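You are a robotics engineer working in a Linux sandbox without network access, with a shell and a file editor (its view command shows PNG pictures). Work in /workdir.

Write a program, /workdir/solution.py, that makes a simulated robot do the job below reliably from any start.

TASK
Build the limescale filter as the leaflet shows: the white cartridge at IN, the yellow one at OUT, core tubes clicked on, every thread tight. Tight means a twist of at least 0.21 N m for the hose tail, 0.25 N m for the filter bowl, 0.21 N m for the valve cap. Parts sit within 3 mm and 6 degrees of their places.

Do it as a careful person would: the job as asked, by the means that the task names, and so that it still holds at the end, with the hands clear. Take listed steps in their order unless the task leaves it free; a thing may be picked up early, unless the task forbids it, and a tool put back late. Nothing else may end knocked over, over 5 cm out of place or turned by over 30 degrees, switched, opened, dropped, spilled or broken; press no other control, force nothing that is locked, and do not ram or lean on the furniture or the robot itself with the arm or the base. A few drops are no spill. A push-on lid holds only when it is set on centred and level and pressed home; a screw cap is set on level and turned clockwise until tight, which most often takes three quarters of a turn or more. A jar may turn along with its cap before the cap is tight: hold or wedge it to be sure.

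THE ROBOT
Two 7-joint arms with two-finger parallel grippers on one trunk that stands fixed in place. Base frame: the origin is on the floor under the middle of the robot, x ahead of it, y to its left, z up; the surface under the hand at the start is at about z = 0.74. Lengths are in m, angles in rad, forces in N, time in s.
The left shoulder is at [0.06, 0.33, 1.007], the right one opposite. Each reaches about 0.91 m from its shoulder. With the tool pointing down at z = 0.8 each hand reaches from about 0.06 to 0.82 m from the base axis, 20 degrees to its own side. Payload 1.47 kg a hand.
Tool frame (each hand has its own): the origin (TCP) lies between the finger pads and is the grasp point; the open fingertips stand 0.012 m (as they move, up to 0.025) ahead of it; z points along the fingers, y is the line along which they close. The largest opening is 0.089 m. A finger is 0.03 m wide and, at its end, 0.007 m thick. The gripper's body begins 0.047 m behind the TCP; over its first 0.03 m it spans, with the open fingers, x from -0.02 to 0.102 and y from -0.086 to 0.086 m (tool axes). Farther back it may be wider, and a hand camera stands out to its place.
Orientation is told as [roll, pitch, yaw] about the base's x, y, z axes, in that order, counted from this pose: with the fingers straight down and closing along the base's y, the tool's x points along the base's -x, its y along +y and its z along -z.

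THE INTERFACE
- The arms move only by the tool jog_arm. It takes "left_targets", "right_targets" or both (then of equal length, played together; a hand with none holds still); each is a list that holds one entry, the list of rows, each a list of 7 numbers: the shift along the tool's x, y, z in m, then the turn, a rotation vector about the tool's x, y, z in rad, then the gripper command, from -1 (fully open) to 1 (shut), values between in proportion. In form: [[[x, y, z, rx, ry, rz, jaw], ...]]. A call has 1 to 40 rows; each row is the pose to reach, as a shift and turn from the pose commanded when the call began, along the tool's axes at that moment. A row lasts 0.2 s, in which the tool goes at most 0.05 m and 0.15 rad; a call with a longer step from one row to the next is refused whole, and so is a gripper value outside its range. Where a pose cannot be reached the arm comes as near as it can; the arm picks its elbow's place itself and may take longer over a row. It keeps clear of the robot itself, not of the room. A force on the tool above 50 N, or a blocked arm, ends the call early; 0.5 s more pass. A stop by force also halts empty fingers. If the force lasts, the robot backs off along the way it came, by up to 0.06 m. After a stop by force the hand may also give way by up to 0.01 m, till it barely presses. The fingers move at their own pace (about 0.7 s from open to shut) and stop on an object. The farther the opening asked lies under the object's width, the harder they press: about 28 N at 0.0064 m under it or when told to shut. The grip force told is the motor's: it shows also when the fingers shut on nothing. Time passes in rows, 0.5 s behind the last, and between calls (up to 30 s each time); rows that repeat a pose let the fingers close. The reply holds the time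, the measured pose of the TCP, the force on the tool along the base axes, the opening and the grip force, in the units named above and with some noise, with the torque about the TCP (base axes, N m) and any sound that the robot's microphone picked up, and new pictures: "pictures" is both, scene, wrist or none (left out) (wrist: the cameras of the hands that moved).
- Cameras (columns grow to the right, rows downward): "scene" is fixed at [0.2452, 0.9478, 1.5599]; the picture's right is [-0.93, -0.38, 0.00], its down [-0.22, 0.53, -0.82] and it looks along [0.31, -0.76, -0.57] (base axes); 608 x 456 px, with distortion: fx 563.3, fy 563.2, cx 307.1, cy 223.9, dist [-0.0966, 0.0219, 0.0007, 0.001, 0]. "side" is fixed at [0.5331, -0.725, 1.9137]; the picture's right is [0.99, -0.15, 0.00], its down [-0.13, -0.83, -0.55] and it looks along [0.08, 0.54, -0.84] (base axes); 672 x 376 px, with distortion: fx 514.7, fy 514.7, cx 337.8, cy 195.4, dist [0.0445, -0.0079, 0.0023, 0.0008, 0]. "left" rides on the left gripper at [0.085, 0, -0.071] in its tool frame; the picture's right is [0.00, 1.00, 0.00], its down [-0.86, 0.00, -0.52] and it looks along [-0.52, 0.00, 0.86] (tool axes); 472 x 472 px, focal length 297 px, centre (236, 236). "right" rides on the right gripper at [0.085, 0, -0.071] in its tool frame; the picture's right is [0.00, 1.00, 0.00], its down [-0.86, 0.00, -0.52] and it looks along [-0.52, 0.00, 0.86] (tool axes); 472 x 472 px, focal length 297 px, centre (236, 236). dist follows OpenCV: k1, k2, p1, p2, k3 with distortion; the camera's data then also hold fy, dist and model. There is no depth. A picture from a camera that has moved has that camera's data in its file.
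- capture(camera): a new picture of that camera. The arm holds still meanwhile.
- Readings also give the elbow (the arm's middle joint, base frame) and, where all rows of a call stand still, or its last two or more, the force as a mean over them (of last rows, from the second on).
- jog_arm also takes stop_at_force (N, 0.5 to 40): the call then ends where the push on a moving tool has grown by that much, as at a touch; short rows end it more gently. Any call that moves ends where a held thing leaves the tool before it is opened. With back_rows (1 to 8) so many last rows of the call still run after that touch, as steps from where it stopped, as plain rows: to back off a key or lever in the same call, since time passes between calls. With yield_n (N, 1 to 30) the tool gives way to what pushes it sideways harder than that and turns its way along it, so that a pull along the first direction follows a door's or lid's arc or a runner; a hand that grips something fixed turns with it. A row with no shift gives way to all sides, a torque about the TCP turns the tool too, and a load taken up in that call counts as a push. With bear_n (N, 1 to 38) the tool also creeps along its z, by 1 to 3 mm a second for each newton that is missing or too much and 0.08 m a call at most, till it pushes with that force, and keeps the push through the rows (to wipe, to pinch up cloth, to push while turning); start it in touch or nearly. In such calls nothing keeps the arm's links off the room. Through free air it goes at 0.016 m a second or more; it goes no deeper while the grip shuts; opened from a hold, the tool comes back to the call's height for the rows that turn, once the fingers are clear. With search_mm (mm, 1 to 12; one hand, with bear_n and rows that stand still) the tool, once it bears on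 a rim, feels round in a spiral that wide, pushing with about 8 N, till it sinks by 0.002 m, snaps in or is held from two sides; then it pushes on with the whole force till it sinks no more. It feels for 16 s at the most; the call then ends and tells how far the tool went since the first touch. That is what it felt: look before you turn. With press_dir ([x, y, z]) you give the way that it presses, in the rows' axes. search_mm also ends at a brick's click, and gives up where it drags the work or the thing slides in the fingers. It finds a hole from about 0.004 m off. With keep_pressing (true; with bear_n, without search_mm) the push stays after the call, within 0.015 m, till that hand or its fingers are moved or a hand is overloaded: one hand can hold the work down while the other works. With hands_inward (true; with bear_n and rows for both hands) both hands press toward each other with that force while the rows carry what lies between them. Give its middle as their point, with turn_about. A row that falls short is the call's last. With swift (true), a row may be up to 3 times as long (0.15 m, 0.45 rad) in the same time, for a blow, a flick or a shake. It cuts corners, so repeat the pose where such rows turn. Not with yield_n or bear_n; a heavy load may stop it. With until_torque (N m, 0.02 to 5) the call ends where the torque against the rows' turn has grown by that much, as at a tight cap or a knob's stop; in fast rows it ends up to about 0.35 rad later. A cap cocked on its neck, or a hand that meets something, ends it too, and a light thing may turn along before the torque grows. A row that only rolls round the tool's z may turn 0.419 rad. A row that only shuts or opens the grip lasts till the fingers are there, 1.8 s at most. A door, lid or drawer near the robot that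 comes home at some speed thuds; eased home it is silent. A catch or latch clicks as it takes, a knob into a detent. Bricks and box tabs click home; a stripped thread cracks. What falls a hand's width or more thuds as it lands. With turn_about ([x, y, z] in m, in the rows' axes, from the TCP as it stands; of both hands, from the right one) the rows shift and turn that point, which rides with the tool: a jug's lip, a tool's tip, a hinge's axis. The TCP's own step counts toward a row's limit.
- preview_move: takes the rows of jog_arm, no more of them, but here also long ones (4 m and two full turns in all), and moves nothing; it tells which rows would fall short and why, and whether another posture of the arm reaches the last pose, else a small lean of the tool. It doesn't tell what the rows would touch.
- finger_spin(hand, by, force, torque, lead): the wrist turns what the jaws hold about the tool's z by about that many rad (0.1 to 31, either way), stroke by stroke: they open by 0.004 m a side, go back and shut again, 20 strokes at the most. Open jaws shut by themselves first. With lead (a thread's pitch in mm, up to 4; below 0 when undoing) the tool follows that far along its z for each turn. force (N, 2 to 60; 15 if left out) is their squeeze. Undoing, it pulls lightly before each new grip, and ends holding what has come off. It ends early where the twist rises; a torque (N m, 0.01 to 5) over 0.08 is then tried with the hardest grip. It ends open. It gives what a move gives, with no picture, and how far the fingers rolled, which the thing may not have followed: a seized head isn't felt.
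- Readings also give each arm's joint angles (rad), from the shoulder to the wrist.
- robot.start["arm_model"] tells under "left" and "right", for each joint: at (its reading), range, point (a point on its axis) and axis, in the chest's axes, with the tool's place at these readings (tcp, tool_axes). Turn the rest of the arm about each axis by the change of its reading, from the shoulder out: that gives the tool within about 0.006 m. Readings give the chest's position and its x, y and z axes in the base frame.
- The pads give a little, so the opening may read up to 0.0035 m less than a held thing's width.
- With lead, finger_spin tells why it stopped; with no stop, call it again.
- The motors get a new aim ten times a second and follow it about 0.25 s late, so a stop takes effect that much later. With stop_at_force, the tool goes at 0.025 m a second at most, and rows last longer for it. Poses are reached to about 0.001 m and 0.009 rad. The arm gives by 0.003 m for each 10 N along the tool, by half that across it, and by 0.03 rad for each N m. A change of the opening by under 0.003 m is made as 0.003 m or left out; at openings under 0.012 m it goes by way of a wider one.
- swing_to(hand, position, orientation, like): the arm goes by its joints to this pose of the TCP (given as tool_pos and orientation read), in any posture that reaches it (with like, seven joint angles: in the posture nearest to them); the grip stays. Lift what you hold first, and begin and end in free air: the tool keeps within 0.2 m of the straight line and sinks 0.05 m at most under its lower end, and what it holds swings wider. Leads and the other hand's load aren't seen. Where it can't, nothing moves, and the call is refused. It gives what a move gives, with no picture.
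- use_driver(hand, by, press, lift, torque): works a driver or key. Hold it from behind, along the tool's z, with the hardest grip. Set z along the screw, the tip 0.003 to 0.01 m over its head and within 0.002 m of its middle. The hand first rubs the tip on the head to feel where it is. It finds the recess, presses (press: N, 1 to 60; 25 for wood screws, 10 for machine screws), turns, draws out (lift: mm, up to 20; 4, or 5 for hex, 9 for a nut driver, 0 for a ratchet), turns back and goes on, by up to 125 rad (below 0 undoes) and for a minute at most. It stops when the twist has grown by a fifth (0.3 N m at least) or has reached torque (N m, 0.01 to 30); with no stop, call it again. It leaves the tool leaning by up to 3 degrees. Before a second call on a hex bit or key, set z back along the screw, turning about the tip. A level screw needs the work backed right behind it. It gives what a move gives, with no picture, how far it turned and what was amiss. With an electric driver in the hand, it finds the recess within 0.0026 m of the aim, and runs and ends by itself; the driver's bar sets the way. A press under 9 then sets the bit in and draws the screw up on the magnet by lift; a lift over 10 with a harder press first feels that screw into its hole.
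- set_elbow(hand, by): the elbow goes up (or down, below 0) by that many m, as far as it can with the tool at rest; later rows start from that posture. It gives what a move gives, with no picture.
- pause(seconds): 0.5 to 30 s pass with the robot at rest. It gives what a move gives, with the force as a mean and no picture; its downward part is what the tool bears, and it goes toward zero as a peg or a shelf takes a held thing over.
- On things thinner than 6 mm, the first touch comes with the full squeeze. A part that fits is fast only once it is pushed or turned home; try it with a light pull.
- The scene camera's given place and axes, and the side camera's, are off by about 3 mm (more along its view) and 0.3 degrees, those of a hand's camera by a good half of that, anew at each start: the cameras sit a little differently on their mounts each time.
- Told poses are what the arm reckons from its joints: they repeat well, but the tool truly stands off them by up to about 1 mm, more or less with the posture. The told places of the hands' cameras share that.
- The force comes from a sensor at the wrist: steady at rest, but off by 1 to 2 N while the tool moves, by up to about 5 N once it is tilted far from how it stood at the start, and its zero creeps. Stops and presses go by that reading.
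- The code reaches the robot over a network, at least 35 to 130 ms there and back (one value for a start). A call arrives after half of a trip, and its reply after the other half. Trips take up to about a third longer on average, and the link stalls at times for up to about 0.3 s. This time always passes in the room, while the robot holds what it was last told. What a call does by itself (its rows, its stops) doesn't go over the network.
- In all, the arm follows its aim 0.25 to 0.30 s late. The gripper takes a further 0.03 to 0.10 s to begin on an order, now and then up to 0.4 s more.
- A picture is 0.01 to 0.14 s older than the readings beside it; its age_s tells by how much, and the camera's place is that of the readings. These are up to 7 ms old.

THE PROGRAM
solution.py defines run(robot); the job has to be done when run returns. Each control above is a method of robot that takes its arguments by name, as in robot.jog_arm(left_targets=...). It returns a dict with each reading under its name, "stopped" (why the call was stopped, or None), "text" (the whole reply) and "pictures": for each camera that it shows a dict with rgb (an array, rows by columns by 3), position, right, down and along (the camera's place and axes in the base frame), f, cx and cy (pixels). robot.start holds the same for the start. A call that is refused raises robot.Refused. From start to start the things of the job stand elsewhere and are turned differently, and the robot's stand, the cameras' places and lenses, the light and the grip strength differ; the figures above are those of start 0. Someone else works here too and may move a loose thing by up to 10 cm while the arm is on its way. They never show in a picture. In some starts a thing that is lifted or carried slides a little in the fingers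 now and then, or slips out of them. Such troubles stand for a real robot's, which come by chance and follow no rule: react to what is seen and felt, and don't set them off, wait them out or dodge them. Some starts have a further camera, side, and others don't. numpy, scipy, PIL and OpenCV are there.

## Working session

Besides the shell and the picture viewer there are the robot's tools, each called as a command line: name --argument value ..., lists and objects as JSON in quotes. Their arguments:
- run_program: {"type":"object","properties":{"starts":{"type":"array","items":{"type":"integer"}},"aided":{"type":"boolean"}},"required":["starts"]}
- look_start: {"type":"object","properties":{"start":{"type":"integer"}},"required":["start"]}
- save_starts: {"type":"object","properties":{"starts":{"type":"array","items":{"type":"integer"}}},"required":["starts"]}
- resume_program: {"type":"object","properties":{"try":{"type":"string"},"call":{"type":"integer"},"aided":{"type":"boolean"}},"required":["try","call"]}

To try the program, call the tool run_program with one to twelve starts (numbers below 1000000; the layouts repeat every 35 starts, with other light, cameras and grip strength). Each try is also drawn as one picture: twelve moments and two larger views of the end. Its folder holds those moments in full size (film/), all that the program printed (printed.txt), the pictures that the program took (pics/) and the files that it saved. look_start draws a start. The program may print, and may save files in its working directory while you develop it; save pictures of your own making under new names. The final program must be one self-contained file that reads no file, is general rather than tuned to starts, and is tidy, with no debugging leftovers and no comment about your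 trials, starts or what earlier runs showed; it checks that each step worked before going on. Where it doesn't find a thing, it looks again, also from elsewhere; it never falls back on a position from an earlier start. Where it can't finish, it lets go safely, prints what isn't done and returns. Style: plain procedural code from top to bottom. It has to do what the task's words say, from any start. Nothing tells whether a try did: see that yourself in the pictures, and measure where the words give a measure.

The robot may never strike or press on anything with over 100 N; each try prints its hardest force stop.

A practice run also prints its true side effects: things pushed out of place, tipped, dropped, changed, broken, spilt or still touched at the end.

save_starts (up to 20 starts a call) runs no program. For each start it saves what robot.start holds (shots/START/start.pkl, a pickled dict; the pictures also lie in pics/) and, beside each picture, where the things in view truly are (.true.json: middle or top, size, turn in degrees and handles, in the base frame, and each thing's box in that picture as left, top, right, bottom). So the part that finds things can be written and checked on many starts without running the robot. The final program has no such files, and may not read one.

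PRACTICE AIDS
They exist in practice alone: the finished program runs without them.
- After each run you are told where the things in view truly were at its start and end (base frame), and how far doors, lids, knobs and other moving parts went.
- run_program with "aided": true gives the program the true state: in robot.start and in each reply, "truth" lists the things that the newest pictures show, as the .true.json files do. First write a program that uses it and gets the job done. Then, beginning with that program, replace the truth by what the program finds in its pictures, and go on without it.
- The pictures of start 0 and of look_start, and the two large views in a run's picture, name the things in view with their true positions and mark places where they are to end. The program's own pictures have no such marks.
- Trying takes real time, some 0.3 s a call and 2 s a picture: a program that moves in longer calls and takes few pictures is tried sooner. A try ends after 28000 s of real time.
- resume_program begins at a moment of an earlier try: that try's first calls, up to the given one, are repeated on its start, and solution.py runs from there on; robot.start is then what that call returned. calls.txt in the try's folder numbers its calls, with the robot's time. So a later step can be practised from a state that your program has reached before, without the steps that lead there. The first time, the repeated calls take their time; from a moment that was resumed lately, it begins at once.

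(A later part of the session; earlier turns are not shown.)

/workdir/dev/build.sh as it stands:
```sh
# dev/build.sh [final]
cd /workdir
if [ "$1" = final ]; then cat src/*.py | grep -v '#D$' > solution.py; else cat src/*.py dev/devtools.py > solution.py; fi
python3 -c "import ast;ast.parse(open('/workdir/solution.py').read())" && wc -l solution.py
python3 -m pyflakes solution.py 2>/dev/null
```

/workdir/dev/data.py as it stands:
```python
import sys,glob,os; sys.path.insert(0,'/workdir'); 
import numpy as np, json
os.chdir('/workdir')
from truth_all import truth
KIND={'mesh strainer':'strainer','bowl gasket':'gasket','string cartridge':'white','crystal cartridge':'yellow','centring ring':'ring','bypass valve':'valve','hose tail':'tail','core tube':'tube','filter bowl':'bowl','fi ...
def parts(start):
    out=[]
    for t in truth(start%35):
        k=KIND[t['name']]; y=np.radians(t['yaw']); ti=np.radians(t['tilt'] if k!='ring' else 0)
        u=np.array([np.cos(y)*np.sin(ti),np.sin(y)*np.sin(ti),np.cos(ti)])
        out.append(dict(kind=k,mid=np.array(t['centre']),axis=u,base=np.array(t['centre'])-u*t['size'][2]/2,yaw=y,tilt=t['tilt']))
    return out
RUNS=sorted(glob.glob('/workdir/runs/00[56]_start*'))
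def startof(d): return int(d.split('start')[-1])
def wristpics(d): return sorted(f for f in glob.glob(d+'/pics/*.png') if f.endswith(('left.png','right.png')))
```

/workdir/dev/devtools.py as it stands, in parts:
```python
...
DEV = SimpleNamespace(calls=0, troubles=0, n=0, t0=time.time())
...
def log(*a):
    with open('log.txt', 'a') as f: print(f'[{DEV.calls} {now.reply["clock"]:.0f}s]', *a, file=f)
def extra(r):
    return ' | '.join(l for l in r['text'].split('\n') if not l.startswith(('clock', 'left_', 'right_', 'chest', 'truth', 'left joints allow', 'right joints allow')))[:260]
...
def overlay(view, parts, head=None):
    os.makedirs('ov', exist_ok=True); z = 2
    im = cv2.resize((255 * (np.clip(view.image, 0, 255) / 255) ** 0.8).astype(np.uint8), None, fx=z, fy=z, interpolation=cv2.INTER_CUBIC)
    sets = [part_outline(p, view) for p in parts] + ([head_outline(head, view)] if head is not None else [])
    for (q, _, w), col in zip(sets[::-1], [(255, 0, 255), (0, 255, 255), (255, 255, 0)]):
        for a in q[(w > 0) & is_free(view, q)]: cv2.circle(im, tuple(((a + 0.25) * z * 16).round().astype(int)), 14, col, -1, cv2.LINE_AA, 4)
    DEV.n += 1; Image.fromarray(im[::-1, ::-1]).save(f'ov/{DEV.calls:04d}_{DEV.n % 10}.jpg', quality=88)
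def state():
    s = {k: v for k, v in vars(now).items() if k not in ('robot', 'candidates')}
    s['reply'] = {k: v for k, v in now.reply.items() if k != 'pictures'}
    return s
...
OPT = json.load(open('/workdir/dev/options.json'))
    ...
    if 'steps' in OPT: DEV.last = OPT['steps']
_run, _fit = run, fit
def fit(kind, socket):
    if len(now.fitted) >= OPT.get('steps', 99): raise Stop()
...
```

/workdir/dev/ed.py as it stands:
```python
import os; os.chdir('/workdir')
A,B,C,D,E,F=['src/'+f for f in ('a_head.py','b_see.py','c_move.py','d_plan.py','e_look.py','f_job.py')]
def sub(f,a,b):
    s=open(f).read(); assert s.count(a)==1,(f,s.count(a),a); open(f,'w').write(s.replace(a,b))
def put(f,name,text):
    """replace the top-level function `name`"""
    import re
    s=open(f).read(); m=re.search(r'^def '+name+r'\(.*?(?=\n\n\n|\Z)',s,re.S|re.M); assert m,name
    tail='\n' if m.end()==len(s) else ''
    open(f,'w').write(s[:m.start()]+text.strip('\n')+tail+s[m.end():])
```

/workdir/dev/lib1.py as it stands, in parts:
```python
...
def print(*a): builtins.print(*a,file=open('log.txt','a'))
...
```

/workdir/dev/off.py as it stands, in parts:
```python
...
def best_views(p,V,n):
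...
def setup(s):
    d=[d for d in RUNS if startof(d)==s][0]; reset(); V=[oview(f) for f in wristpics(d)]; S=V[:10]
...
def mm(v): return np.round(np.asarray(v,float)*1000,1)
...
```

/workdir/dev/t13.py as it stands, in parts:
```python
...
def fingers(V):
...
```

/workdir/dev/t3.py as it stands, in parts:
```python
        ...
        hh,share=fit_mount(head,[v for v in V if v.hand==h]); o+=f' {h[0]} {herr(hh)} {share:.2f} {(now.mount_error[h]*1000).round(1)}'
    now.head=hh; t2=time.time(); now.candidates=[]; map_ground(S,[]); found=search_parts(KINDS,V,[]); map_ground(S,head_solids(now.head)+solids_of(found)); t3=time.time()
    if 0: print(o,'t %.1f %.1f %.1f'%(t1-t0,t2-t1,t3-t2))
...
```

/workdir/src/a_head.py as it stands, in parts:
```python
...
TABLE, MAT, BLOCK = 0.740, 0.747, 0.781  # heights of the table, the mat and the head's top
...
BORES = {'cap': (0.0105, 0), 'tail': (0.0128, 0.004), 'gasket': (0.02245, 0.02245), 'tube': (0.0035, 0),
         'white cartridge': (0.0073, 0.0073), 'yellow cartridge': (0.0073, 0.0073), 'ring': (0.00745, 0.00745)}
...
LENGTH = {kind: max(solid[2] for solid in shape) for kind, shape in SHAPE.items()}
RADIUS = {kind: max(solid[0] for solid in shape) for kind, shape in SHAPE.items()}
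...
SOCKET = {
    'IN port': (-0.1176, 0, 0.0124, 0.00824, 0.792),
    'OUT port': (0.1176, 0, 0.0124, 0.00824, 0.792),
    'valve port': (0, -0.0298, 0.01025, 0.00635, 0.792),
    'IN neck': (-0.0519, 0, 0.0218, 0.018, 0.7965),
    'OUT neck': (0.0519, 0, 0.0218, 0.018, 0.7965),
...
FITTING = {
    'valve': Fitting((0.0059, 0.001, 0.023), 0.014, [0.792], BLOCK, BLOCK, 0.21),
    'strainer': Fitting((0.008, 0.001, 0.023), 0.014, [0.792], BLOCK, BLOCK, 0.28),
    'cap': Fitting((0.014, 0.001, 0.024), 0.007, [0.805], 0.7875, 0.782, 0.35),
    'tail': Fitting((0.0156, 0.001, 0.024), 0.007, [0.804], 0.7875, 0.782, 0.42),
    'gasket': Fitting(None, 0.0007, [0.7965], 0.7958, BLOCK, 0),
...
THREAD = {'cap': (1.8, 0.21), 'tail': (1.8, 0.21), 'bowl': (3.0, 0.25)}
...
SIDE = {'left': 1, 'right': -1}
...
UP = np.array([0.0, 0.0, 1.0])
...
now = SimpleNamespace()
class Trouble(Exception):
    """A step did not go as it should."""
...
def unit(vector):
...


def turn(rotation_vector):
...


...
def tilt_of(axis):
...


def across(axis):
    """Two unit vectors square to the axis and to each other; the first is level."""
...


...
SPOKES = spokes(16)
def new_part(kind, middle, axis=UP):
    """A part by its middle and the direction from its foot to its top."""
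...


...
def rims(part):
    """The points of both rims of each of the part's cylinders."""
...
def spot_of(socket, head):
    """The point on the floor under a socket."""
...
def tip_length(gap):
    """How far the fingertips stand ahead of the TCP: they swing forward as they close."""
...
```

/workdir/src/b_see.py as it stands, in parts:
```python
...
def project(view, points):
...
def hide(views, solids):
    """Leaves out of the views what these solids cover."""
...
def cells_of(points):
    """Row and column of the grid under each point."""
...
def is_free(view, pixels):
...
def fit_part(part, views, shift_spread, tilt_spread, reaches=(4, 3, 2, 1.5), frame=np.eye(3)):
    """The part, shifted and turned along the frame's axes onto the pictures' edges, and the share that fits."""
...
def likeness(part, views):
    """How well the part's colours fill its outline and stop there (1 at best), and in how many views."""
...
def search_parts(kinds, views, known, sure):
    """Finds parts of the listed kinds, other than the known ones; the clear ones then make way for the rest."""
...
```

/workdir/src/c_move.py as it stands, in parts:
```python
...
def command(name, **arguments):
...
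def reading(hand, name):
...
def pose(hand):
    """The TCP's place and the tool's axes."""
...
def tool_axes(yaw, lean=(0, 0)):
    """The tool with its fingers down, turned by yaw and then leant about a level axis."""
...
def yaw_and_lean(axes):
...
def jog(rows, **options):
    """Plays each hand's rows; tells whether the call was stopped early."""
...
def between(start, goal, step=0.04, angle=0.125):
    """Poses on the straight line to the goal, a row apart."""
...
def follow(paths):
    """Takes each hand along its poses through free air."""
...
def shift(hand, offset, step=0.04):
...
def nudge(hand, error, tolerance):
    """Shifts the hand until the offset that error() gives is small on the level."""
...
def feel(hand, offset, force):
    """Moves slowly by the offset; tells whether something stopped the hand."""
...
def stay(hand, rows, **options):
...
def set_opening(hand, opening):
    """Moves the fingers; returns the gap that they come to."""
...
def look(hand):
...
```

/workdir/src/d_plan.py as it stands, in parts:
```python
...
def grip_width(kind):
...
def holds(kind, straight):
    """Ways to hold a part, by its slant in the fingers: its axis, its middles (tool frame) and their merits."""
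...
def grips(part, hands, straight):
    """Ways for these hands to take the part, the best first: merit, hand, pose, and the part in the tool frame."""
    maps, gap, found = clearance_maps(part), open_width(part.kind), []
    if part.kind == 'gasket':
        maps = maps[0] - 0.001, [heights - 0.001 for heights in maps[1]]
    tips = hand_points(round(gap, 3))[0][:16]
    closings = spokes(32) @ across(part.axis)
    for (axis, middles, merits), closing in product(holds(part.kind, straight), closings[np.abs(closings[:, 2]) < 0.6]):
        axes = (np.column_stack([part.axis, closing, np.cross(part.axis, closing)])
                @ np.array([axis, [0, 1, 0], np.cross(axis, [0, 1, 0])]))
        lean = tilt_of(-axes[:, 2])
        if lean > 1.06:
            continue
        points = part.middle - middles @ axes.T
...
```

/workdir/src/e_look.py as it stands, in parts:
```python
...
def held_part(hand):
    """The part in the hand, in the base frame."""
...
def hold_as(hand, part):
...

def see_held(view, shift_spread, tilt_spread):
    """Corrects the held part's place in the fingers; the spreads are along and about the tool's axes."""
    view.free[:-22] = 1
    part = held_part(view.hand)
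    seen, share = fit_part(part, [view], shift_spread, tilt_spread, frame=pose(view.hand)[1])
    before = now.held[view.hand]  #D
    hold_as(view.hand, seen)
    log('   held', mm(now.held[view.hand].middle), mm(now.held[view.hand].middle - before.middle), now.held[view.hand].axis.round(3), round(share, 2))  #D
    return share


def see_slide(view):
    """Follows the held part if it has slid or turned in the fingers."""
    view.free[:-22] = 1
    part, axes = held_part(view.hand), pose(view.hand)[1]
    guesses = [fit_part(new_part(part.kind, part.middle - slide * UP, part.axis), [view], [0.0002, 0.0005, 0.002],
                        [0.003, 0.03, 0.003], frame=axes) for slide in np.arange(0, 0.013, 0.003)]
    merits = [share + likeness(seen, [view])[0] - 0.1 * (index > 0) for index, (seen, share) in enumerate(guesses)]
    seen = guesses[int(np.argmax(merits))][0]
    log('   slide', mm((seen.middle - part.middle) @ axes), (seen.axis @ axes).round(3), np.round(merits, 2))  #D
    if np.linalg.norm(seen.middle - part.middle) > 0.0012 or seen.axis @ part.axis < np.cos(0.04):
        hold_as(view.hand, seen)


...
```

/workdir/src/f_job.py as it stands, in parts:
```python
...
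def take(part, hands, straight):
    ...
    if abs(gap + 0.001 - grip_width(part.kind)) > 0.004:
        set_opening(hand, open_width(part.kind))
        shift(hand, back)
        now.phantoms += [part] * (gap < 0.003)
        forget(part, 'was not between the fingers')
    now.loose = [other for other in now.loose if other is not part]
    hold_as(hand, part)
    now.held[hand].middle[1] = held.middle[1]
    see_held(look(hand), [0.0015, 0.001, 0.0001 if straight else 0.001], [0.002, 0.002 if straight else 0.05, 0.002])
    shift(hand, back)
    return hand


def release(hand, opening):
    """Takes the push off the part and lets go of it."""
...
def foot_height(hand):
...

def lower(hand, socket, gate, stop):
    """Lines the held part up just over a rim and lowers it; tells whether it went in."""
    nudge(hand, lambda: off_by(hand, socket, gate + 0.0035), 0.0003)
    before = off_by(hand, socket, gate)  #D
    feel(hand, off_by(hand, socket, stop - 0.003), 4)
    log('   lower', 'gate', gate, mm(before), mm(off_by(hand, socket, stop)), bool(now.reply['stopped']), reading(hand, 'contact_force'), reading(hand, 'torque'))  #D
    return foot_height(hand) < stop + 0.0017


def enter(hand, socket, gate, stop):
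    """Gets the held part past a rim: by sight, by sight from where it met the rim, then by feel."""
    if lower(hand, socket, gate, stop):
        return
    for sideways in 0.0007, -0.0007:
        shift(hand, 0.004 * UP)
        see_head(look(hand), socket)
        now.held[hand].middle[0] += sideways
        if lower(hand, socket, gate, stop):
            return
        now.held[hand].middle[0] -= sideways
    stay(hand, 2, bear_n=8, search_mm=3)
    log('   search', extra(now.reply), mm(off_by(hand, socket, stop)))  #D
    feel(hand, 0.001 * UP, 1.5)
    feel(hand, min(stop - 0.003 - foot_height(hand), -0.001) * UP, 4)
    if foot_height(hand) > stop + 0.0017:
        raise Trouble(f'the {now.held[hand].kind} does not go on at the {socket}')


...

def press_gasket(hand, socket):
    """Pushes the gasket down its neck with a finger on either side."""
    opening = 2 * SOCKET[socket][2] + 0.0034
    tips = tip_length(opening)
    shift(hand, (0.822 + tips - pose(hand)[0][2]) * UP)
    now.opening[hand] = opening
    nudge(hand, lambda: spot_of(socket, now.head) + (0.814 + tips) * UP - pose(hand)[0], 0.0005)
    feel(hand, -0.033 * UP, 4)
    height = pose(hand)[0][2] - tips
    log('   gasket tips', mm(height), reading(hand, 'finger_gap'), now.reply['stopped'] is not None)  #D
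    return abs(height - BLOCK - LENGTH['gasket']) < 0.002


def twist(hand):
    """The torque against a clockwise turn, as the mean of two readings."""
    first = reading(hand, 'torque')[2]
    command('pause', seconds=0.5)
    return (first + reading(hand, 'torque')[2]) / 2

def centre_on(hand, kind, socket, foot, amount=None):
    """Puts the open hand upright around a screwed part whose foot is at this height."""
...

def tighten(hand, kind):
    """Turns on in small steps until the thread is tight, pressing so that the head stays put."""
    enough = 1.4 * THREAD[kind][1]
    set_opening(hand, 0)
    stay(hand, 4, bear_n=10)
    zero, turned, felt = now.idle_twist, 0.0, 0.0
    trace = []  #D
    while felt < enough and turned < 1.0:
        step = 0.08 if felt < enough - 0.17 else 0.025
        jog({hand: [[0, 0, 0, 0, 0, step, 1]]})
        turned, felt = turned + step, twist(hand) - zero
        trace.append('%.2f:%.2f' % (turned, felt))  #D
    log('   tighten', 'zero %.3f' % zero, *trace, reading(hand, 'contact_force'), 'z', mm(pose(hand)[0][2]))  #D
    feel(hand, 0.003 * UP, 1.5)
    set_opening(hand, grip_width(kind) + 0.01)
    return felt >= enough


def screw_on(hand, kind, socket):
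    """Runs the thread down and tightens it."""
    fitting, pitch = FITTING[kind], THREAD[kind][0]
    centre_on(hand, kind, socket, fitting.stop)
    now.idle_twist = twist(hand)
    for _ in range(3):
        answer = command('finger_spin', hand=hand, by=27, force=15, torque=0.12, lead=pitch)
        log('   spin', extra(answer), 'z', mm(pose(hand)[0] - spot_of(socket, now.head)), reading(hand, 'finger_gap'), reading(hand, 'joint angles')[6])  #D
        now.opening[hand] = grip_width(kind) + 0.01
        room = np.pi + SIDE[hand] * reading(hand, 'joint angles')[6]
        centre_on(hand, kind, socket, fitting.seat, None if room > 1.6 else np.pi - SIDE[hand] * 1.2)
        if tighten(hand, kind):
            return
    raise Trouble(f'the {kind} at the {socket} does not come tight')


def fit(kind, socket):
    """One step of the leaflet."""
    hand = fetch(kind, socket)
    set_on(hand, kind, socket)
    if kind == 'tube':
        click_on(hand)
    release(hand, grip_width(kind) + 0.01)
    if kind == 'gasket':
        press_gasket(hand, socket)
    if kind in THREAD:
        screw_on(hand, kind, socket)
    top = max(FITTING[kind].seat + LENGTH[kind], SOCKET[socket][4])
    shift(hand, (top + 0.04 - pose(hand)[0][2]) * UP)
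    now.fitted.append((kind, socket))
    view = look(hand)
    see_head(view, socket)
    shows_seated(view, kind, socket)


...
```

View /workdir/pics/m.png

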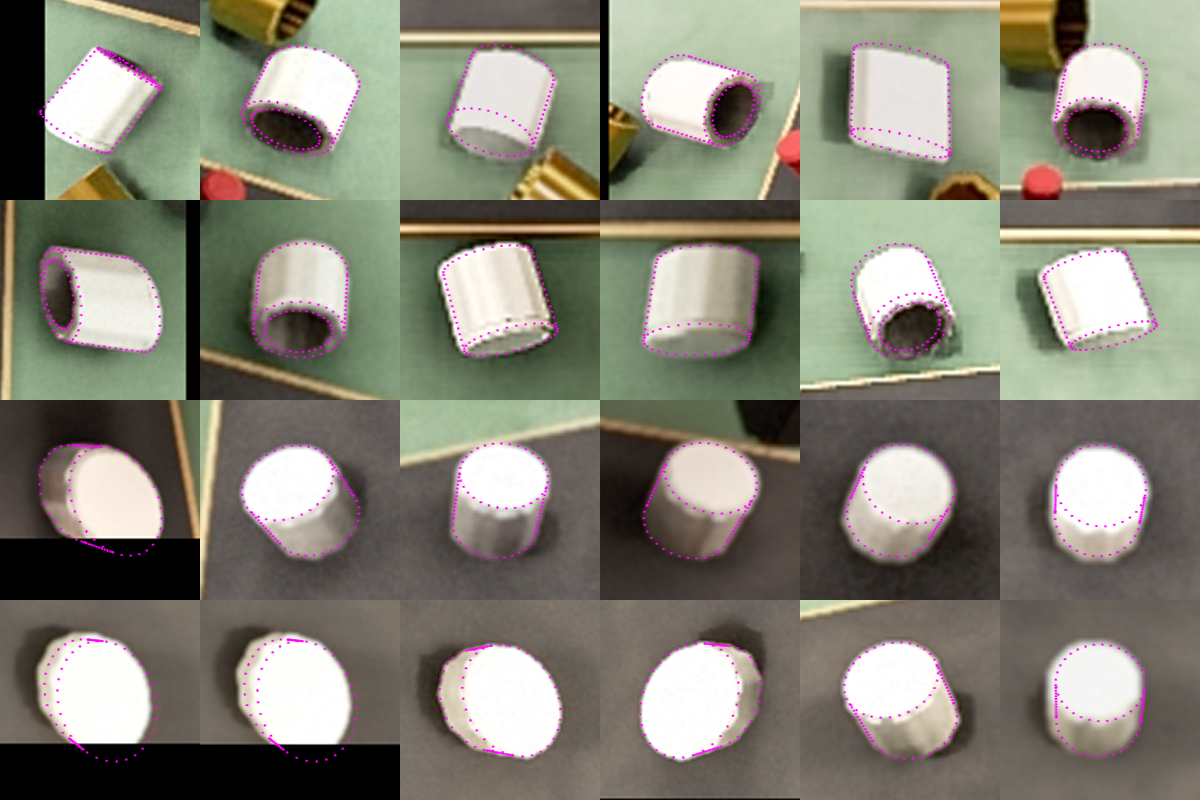

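```bash
cd /workdir/dev && cat > e3.py <<'EOF'
from ed import *
put(B,'sharpen','''
def open_at_top(part, views):
    """Whether the pictures show the dark opening of a cap or tube at the end that is taken for its top."""
    bore, around, evidence = BORES[part.kind][0], SPOKES @ across(part.axis), 0.0
    for view, end in product(views, (-1, 1)):
        centre = part.middle + end * part.axis * LENGTH[part.kind] / 2
        facing = end * unit(view.eye - centre) @ part.axis
        pixels = project(view, centre + np.array([0.6 * bore * around, (bore + RADIUS[part.kind]) / 2 * around]))
        if facing > 0.3 and is_free(view, pixels[1]).all():
            inside, wall = cv2.remap(view.image, pixels.astype(np.float32), None, cv2.INTER_LINEAR).mean(axis=(1, 2))
            evidence += end * facing * (np.clip(1 - inside / (wall + 1), 0, 0.4) - 0.14)
            now.ends = getattr(now, 'ends', []) + [(end, round(facing, 2), round(1 - inside / (wall + 1), 2))]  #D
    return evidence > 0.03


def sharpen(part, views):
    """The part fitted to the edges, and its merit by colour and edges together."""
    uneven = np.ptp(now.floor[cells_of(part.middle + 1.3 * (rims(part) - part.middle))]) > 0.001
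    tilt = 0.1 if 0.7 < tilt_of(part.axis) < 2.5 or (uneven and part.kind == 'ring') else 0.002
    part, share = fit_part(part, views, [0.002, 0.002, 0.001 if uneven else 0.0002], [tilt] * 3)
    if part.kind in ('cap', 'tube') and open_at_top(part, views):
        part, share = fit_part(new_part(part.kind, part.middle, -part.axis), views, [0.001, 0.001, 0.0001], [0.002] * 3)
    toppled = LENGTH[part.kind] > 0.06 and part.kind != 'bowl' and tilt_of(part.axis) > 0.7
    return part, likeness(part, views)[0] + 0.5 * share - 0.25 * toppled - 0.1 * (part.axis[2] < -0.7)
''')
sub(F,"""    see_held(look(hand), [0.0015, 0.001, 0.0001 if straight else 0.001], [0.002, 0.002 if straight else 0.05, 0.002])
""","""    if part.kind == 'gasket':
        see_held(look(hand))
""")
put(E,'see_held','''
def see_held(view):
    """Corrects the held part's place beside the fingers."""
    view.free[:-22] = 1
    before = now.held[view.hand]  #D
    seen, share = fit_part(held_part(view.hand), [view], [0.0015, 0.001, 0.0001], [0.002] * 3, frame=view.tool[1])
    hold_as(view.hand, seen)
    log('   held', mm(now.held[view.hand].middle), mm(now.held[view.hand].middle - before.middle), now.held[view.hand].axis.round(3), round(share, 2)); overlay(view, [seen])  #D
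''')
sub(E,"""    if np.linalg.norm(seen.middle - part.middle) > 0.0012 or seen.axis @ part.axis < np.cos(0.04):
""","""    if np.linalg.norm(seen.middle - part.middle) > 0.002 or seen.axis @ part.axis < np.cos(0.05):
""")
sub(F,"""    return foot_height(hand) < stop + 0.0017

""","""    return is_in(hand, gate, stop)

""")
sub(F,"""def lower(hand, socket, gate, stop):""",'''def is_in(hand, gate, stop):
    """Whether the held part is nearer to its stop than to the rim before it."""
    return foot_height(hand) < stop + min(0.55 * (gate - stop), 0.003)


def lower(hand, socket, gate, stop):''')
sub(F,"    if foot_height(hand) > stop + 0.0017:\n","    if not is_in(hand, gate, stop):\n")
put(F,'twist','''
def idle_twist(hand):
    """What the torque about the upright reads with nothing to turn."""
    command('pause', seconds=1)
    return reading(hand, 'torque')[2]
''')
put(F,'tighten','''
def tighten(hand, kind):
    """Turns on in small steps, pressing so that the head stays put; tells whether the thread is tight.

    The fingers may slip round the corners of a nut, so that the twist comes and goes.
    """
    zero, felt, most = idle_twist(hand), 0.0, 0.0
    set_opening(hand, 0)
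    stay(hand, 4, bear_n=10)
    trace = []  #D
    for _ in range(30):
        jog({hand: [[0, 0, 0, 0, 0, 0.04, 1]]})
        before, felt = felt, reading(hand, 'torque')[2] - zero
        most = max(most, (before + felt) / 2)
        trace.append('%.2f' % felt)  #D
        if most > 1.4 * THREAD[kind][1]:
            break
    log('   tighten', 'zero %.3f' % zero, *trace, reading(hand, 'contact_force'), 'z', mm(pose(hand)[0][2]))  #D
    feel(hand, 0.003 * UP, 1.5)
    set_opening(hand, grip_width(kind) + 0.01)
    return most > 1.2 * THREAD[kind][1]


def spin(hand, kind, way):
    """Spins the part down its thread (way 1) or up it (-1) until that ends; returns how far the fingers rolled."""
    rolled = 0.0
    while rolled < 28:
        answer = command('finger_spin', hand=hand, by=way * (30 - rolled), force=15 if way > 0 else 30,
                         torque=0.12 if way > 0 else 0.6, lead=way * THREAD[kind][0])
        log('   spin', extra(answer), [k for k in answer if not k.startswith(('left', 'right'))], 'z', mm(pose(hand)[0][2]), reading(hand, 'finger_gap'), reading(hand, 'joint angles')[6])  #D
        rolled += max(abs(float(answer['text'].split('fingers rolled:')[1].split()[0])), 2)
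        if answer['stopped']:
            break
    now.opening[hand] = grip_width(kind) + 0.01
    return rolled
''')
put(F,'screw_on','''
def screw_on(hand, kind, socket):
    """Runs the thread down and tightens it; a part that jams early or never grips is taken off again."""
    fitting, rolled = FITTING[kind], 0.0
    centre_on(hand, kind, socket, fitting.stop)
    for _ in range(2):
        rolled += spin(hand, kind, 1)
        if not 12 < rolled < 28:
            break
        room = np.pi + SIDE[hand] * reading(hand, 'joint angles')[6]
        centre_on(hand, kind, socket, fitting.seat, None if room > 1.6 else np.pi - SIDE[hand] * 1.2)
        if tighten(hand, kind):
            return
    centre_on(hand, kind, socket, fitting.stop)
    spin(hand, kind, -1)
    set_opening(hand, 0)
    now.held[hand] = new_part(kind, holds(kind, True)[0][1][0], -UP)
    if feel(hand, 0.012 * UP, 5):
        release(hand, grip_width(kind) + 0.01)
    raise Trouble(f'the {kind} at the {socket} does not come tight')
''')
sub(F,"""    if kind in THREAD:
        screw_on(hand, kind, socket)
""","""    if kind in OPT.get('nothreads', []): pass  #D
    el\\
    if kind in THREAD:
        screw_on(hand, kind, socket)
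""".replace("    if kind in OPT.get('nothreads', []): pass  #D\n    el\\\n",""))
sub('dev/devtools.py',"""_run, _fit = run, fit
""","""_run, _fit, _screw = run, fit, screw_on
def screw_on(hand, kind, socket):
    if kind not in OPT.get('nothreads', []): _screw(hand, kind, socket)
""")
sub('dev/devtools.py',"""f'[{DEV.calls} {now.reply["clock"]:.0f}s]'""","""f'[{DEV.calls} {now.reply["clock"]:.0f}s r{time.time() - DEV.t0:.0f}]'""")
sub('dev/devtools.py',"if k not in ('robot', 'candidates')}","if k not in ('robot', 'candidates', 'ends')}")
sub(F,"""    if kind == 'gasket':
        press_gasket(hand, socket)
""","""    if kind == 'gasket':
        press_gasket(hand, socket)
""")
put(F,'press_gasket','''
def press_gasket(hand, socket):
    """Pushes the gasket down its neck with a finger on either side, and from other sides if it sticks."""
    opening = 2 * SOCKET[socket][2] + 0.0034
    tips = tip_length(opening)
    yaw, _ = yaw_and_lean(pose(hand)[1])
    for roll in np.array([0, 1.4, 0.7]) * -SIDE[hand] * np.sign(reading(hand, 'joint angles')[6]):
        shift(hand, (0.822 + tips - pose(hand)[0][2]) * UP)
        now.opening[hand] = opening
        point = spot_of(socket, now.head) + (0.818 + tips) * UP
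        follow({hand: between(pose(hand), (point, tool_axes(yaw + roll)))})
        nudge(hand, lambda: point - pose(hand)[0], 0.0005)
        feel(hand, -0.037 * UP, 4)
        log('   gasket tips', mm(pose(hand)[0][2] - tips), reading(hand, 'finger_gap'), now.reply['stopped'] is not None)  #D
        if pose(hand)[0][2] - tips < BLOCK + LENGTH['gasket'] + 0.002:
            return
    raise Trouble(f'the gasket does not go down the {socket}')
''')
EOF
python3 e3.py; cd ..; sh dev/build.sh; sed -i 's/search_parts(KINDS,V,\[\])/search_parts(KINDS,V,[],False)/' dev/t3.py; cd dev; cat > t15.py <<'EOF'
from off import *
for s in 58,63,51,37,40,41:
    V,S,P=setup(s)
    f=search_parts(['cap','tube','tube'],V,[p for p in P if p.kind not in ('cap','tube')],False)
    for p in f:
        hide(V,[]); W=best_views(p,V,6); print(s,p.kind,mm(p.middle),p.axis.round(2),round(p.value,2),end=' ')
        for w in W:
            r=[]
            q=fit_part(p,[w],[0.002,0.002,0.0002],[0.002]*3)[0]
            for e in (1,-1): r.append(int(open_at_top(new_part(p.kind,q.middle,e*q.axis),[w])))
            print(r,end='')
        print()
EOF
python3 t15.py
```

```text
1812 solution.py
58 tube [605.8 -81.9 784.2] [0. 0. 1.] 1.29 [0, 0][0, 1][0, 1][0, 1][0, 1][0, 1]
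58 tube [604.1 347.2 784.3] [0. 0. 1.] 1.28 [0, 1][0, 1][0, 0][0, 0][0, 1][0, 1]
58 cap [507.3 198.2 753.7] [-0.96  0.25  0.1 ] 1.05 [0, 0][0, 1][0, 0][0, 1][0, 0][0, 1]
63 tube [ 554.7 -134.1  784.4] [ 0. -0.  1.] 1.26 [0, 1][0, 1][0, 1][0, 1][0, 0][0, 1]
63 tube [556.2 296.7 783.9] [ 0. -0.  1.] 1.25 [0, 1][0, 1][0, 1][0, 1][0, 1][0, 1]
63 cap [461.2  91.2 754.1] [-0.99 -0.15  0.04] 1.1 [0, 1][0, 1][0, 0][0, 0][0, 1][0, 0]
51 tube [ 554.3 -233.1  784.1] [-0.  0.  1.] 1.23 [0, 0][0, 1][0, 1][0, 1][0, 1][0, 0]
51 tube [553.4 195.8 784.3] [ 0. -0.  1.] 1.14 [0, 1][0, 1][0, 1][0, 1][0, 0][0, 1]
51 cap [525.7  69.7 759.2] [-0.  0.  1.] 1.1 [0, 0][0, 1][0, 1][0, 0][0, 1][0, 1]
37 tube [553.7 195.8 784.4] [0. 0. 1.] 1.24 [0, 1][0, 1][0, 1][0, 1][0, 0][0, 1]
37 cap [543.2 -87.9 759.4] [ 0. -0.  1.] 1.15 [0, 0][0, 0][0, 1][0, 1][0, 1][0, 1]
37 tube [ 554.9 -230.9  784.3] [ 0. -0.  1.] 1.15 [0, 1][0, 1][0, 1][0, 1][0, 0][0, 1]
40 tube [ 553.7 -133.4  784.4] [ 0. -0.  1.] 1.33 [0, 1][0, 1][0, 1][0, 1][0, 0][0, 1]
40 tube [555.8 295.3 783.9] [ 0. -0.  1.] 1.21 [0, 1][0, 1][0, 1][0, 0][0, 1][0, 1]
40 cap [446.3 118.4 752.5] [ 0. -0.  1.] 1.16 [0, 1][0, 1][0, 1][0, 1][0, 1][0, 1]
41 tube [554.5 346.7 784.3] [-0. -0.  1.] 1.25 [0, 1][0, 0][0, 1][0, 1][0, 1][0, 1]
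41 tube [552.5 -80.  784.4] [ 0. -0.  1.] 1.11 [0, 1][0, 1][0, 1][0, 1][0, 0][0, 1]
41 cap [412.7 235.5 752.3] [0. 0. 1.] 1.0 [0, 1][0, 1][0, 1][0, 1][0, 1][0, 1]
```

```bash
cd /workdir; echo '{"troubles":5,"real":3000,"nothreads":["cap","tail"]}' > dev/options.json; sh dev/build.sh
```

```text
1812 solution.py
```

run_program --starts '[93,59,56,73]'

```text
start 93: the program ran to its end; ended at 760 s after 477 calls; force stops 0; side effects: scale head is still touched; scale gasket1 is still touched; picture: runs/019_start93/film.png
truly, at the start (base frame, m): filter head middle [0.701, 0.132, 0.772], turned -90.0 degrees; mesh strainer middle [0.544, 0.132, 0.758], turned -134.0 degrees; bowl gasket middle [0.69, 0.432, 0.757], turned -90.0 degrees; string cartridge middle [0.755, -0.174, 0.779], turned 113.0 degrees; centring ring middle [0.529, 0.432, 0.751], turned 96.0 degrees; mesh strainer middle [0.461, 0.047, 0.751], turned -34.0 degrees; bowl gasket middle [0.69, -0.168, 0.757], turned -90.0 degrees; crystal cartridge middle [0.68, 0.342, 0.779], turned -90.0 degrees; centring ring middle [0.429, -0.154, 0.746], turned 3.0 degrees; bypass valve middle [0.557, 0.172, 0.759], turned 138.0 degrees; hose tail middle [0.463, 0.171, 0.755], turned -121.0 degrees; core tube middle [0.605, 0.347, 0.784], turned -90.0 degrees; filter bowl middle [0.749, 0.35, 0.774], turned -10.0 degrees; hose tail middle [0.65, -0.096, 0.763], turned 87.0 degrees; core tube middle [0.605, -0.083, 0.784], turned -90.0 degrees; filter bowl middle [0.827, -0.087, 0.772], turned 11.0 degrees
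truly, at the end (base frame, m): filter head middle [0.686, 0.14, 0.772], turned -89.0 degrees; mesh strainer middle [0.686, 0.258, 0.792], turned -154.0 degrees; bowl gasket middle [0.437, -0.252, 0.742], turned 92.0 degrees; string cartridge middle [0.755, -0.174, 0.779], turned 113.0 degrees; centring ring middle [0.525, 0.432, 0.751], turned 97.0 degrees; mesh strainer middle [0.693, 0.023, 0.792], turned -11.0 degrees; bowl gasket middle [0.688, 0.196, 0.8], turned -169.0 degrees; crystal cartridge middle [0.68, 0.342, 0.779], turned -90.0 degrees; centring ring middle [0.429, -0.154, 0.746], turned 3.0 degrees; bypass valve middle [0.66, 0.139, 0.793], turned 104.0 degrees; hose tail middle [0.687, 0.258, 0.812], turned -81.0 degrees; core tube middle [0.605, 0.347, 0.784], turned -90.0 degrees; filter bowl middle [0.408, 0.259, 0.779], turned 126.0 degrees; hose tail middle [0.693, 0.022, 0.812], turned -164.0 degrees; core tube middle [0.605, -0.083, 0.784], turned -90.0 degrees; filter bowl middle [0.44, -0.04, 0.779], turned -65.0 degrees
Trouble: the cap does not keep its place.
Trouble: the cap does not keep its place.
Trouble: the gasket does not go on at the IN neck.
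Trouble: the gasket does not go on at the IN neck.
Trouble: the gasket does not go on at the IN neck.

start 59: the program ran to its end; ended at 181 s after 116 calls; force stops 0; side effects: none; picture: runs/019_start59/film.png
truly, at the start (base frame, m): filter head middle [0.736, 0.079, 0.772], turned 90.0 degrees; mesh strainer middle [0.561, 0.147, 0.758], turned -117.0 degrees; bowl gasket middle [0.69, 0.382, 0.757], turned -90.0 degrees; string cartridge middle [0.657, -0.13, 0.779], turned -131.0 degrees; centring ring middle [0.473, 0.372, 0.746], turned -137.0 degrees; mesh strainer middle [0.547, -0.021, 0.758], turned -138.0 degrees; bowl gasket middle [0.69, -0.218, 0.757], turned -90.0 degrees; crystal cartridge middle [0.662, 0.284, 0.779], turned 44.0 degrees; centring ring middle [0.592, -0.256, 0.753], turned 147.0 degrees; bypass valve middle [0.466, 0.161, 0.752], turned -12.0 degrees; hose tail middle [0.562, 0.211, 0.763], turned -177.0 degrees; core tube middle [0.605, 0.297, 0.784], turned -90.0 degrees; filter bowl middle [0.765, 0.317, 0.786], turned -90.0 degrees; hose tail middle [0.59, -0.058, 0.771], turned -90.0 degrees; core tube middle [0.605, -0.133, 0.784], turned -90.0 degrees; filter bowl middle [0.791, -0.164, 0.774], turned -142.0 degrees
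truly, at the end (base frame, m): filter head middle [0.694, 0.096, 0.772], turned 97.0 degrees; mesh strainer middle [0.561, 0.147, 0.758], turned -117.0 degrees; bowl gasket middle [0.69, 0.382, 0.757], turned -90.0 degrees; string cartridge middle [0.657, -0.13, 0.779], turned -131.0 degrees; centring ring middle [0.473, 0.372, 0.746], turned -137.0 degrees; mesh strainer middle [0.547, -0.021, 0.758], turned -138.0 degrees; bowl gasket middle [0.69, -0.218, 0.757], turned -90.0 degrees; crystal cartridge middle [0.662, 0.284, 0.779], turned 44.0 degrees; centring ring middle [0.592, -0.256, 0.753], turned 147.0 degrees; bypass valve middle [0.72, 0.099, 0.793], turned 9.0 degrees; hose tail middle [0.562, 0.206, 0.763], turned -87.0 degrees; core tube middle [0.605, 0.297, 0.784], turned -90.0 degrees; filter bowl middle [0.765, 0.317, 0.786], turned -90.0 degrees; hose tail middle [0.59, -0.058, 0.771], turned -90.0 degrees; core tube middle [0.605, -0.133, 0.784], turned -90.0 degrees; filter bowl middle [0.441, -0.176, 0.779], turned -72.0 degrees
Trouble: the IN port is out of reach.
Trouble: the IN port is out of reach.
Trouble: the IN port is out of reach.
Trouble: the IN port is out of reach.
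Trouble: the IN port is out of reach.

start 56: the program ran to its end; ended at 418 s after 337 calls; force stops 0; side effects: scale gasket1 is still touched; picture: runs/019_start56/film.png
truly, at the start (base frame, m): filter head middle [0.639, 0.112, 0.772], turned 84.0 degrees; mesh strainer middle [0.41, 0.037, 0.751], turned -55.0 degrees; bowl gasket middle [0.64, 0.382, 0.757], turned -90.0 degrees; string cartridge middle [0.67, -0.139, 0.779], turned 122.0 degrees; centring ring middle [0.497, 0.35, 0.753], turned 73.0 degrees; mesh strainer middle [0.428, 0.098, 0.751], turned -144.0 degrees; bowl gasket middle [0.64, -0.218, 0.757], turned -90.0 degrees; crystal cartridge middle [0.602, 0.307, 0.779], turned 7.0 degrees; centring ring middle [0.533, -0.284, 0.751], turned 25.0 degrees; bypass valve middle [0.507, 0.151, 0.759], turned 32.0 degrees; hose tail middle [0.467, 0.001, 0.756], turned -89.0 degrees; core tube middle [0.555, 0.297, 0.784], turned -90.0 degrees; filter bowl middle [0.715, 0.317, 0.786], turned -90.0 degrees; hose tail middle [0.517, -0.068, 0.763], turned -97.0 degrees; core tube middle [0.555, -0.133, 0.784], turned -90.0 degrees; filter bowl middle [0.741, -0.13, 0.774], turned 93.0 degrees
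truly, at the end (base frame, m): filter head middle [0.638, 0.112, 0.772], turned 84.0 degrees; mesh strainer middle [0.623, -0.006, 0.792], turned -5.0 degrees; bowl gasket middle [0.64, 0.382, 0.757], turned -90.0 degrees; string cartridge middle [0.67, -0.139, 0.779], turned 122.0 degrees; centring ring middle [0.497, 0.35, 0.753], turned 73.0 degrees; mesh strainer middle [0.647, 0.229, 0.792], turned -81.0 degrees; bowl gasket middle [0.502, -0.395, 0.851], turned 12.0 degrees; crystal cartridge middle [0.602, 0.307, 0.779], turned 7.0 degrees; centring ring middle [0.533, -0.285, 0.751], turned 24.0 degrees; bypass valve middle [0.664, 0.109, 0.793], turned 76.0 degrees; hose tail middle [0.646, 0.229, 0.812], turned 90.0 degrees; core tube middle [0.555, 0.297, 0.784], turned -90.0 degrees; filter bowl middle [0.715, 0.317, 0.786], turned -90.0 degrees; hose tail middle [0.623, -0.005, 0.812], turned 138.0 degrees; core tube middle [0.555, -0.133, 0.784], turned -90.0 degrees; filter bowl middle [0.408, -0.092, 0.779], turned 56.0 degrees
Trouble: the tail is not where it was.
Trouble: the right hand has no way to the IN neck.
Trouble: the right hand has no way to the IN neck.
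Trouble: the right hand has no way to the IN neck.
Trouble: there is no room for the gasket.

start 73: the program ran to its end; ended at 489 s after 322 calls; force stops 0; side effects: none; picture: runs/019_start73/film.png
truly, at the start (base frame, m): filter head middle [0.651, -0.018, 0.772], turned -90.0 degrees; mesh strainer middle [0.531, -0.006, 0.758], turned 91.0 degrees; bowl gasket middle [0.64, 0.282, 0.757], turned -90.0 degrees; string cartridge middle [0.612, -0.242, 0.779], turned -178.0 degrees; centring ring middle [0.476, 0.278, 0.751], turned 118.0 degrees; mesh strainer middle [0.541, 0.093, 0.758], turned 4.0 degrees; bowl gasket middle [0.64, -0.318, 0.757], turned -90.0 degrees; crystal cartridge middle [0.634, 0.169, 0.779], turned -113.0 degrees; centring ring middle [0.434, -0.326, 0.746], turned -35.0 degrees; bypass valve middle [0.495, 0.042, 0.759], turned -23.0 degrees; hose tail middle [0.497, 0.081, 0.762], turned -12.0 degrees; core tube middle [0.555, 0.197, 0.784], turned -90.0 degrees; filter bowl middle [0.715, 0.217, 0.786], turned -90.0 degrees; hose tail middle [0.519, -0.132, 0.763], turned 25.0 degrees; core tube middle [0.555, -0.233, 0.784], turned -90.0 degrees; filter bowl middle [0.776, -0.243, 0.771], turned 49.0 degrees
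truly, at the end (base frame, m): filter head middle [0.65, -0.019, 0.772], turned -90.0 degrees; mesh strainer middle [0.655, -0.137, 0.792], turned 45.0 degrees; bowl gasket middle [0.653, 0.033, 0.793], turned -117.0 degrees; string cartridge middle [0.612, -0.242, 0.779], turned -178.0 degrees; centring ring middle [0.475, 0.278, 0.751], turned 118.0 degrees; mesh strainer middle [0.654, 0.1, 0.792], turned -24.0 degrees; bowl gasket middle [0.643, -0.319, 0.757], turned -93.0 degrees; crystal cartridge middle [0.634, 0.169, 0.779], turned -113.0 degrees; centring ring middle [0.434, -0.326, 0.746], turned -35.0 degrees; bypass valve middle [0.624, -0.018, 0.793], turned -43.0 degrees; hose tail middle [0.653, 0.099, 0.812], turned 56.0 degrees; core tube middle [0.555, 0.197, 0.784], turned -90.0 degrees; filter bowl middle [0.715, 0.217, 0.786], turned -90.0 degrees; hose tail middle [0.655, -0.137, 0.812], turned 55.0 degrees; core tube middle [0.555, -0.233, 0.784], turned -90.0 degrees; filter bowl middle [0.394, 0.036, 0.779], turned -15.0 degrees
Trouble: the bowl is not where it was.
Trouble: the part slipped out of the fingers.
Trouble: the gasket does not go down the IN neck.
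Trouble: the gasket was not between the fingers.
Trouble: no gasket was found.
```

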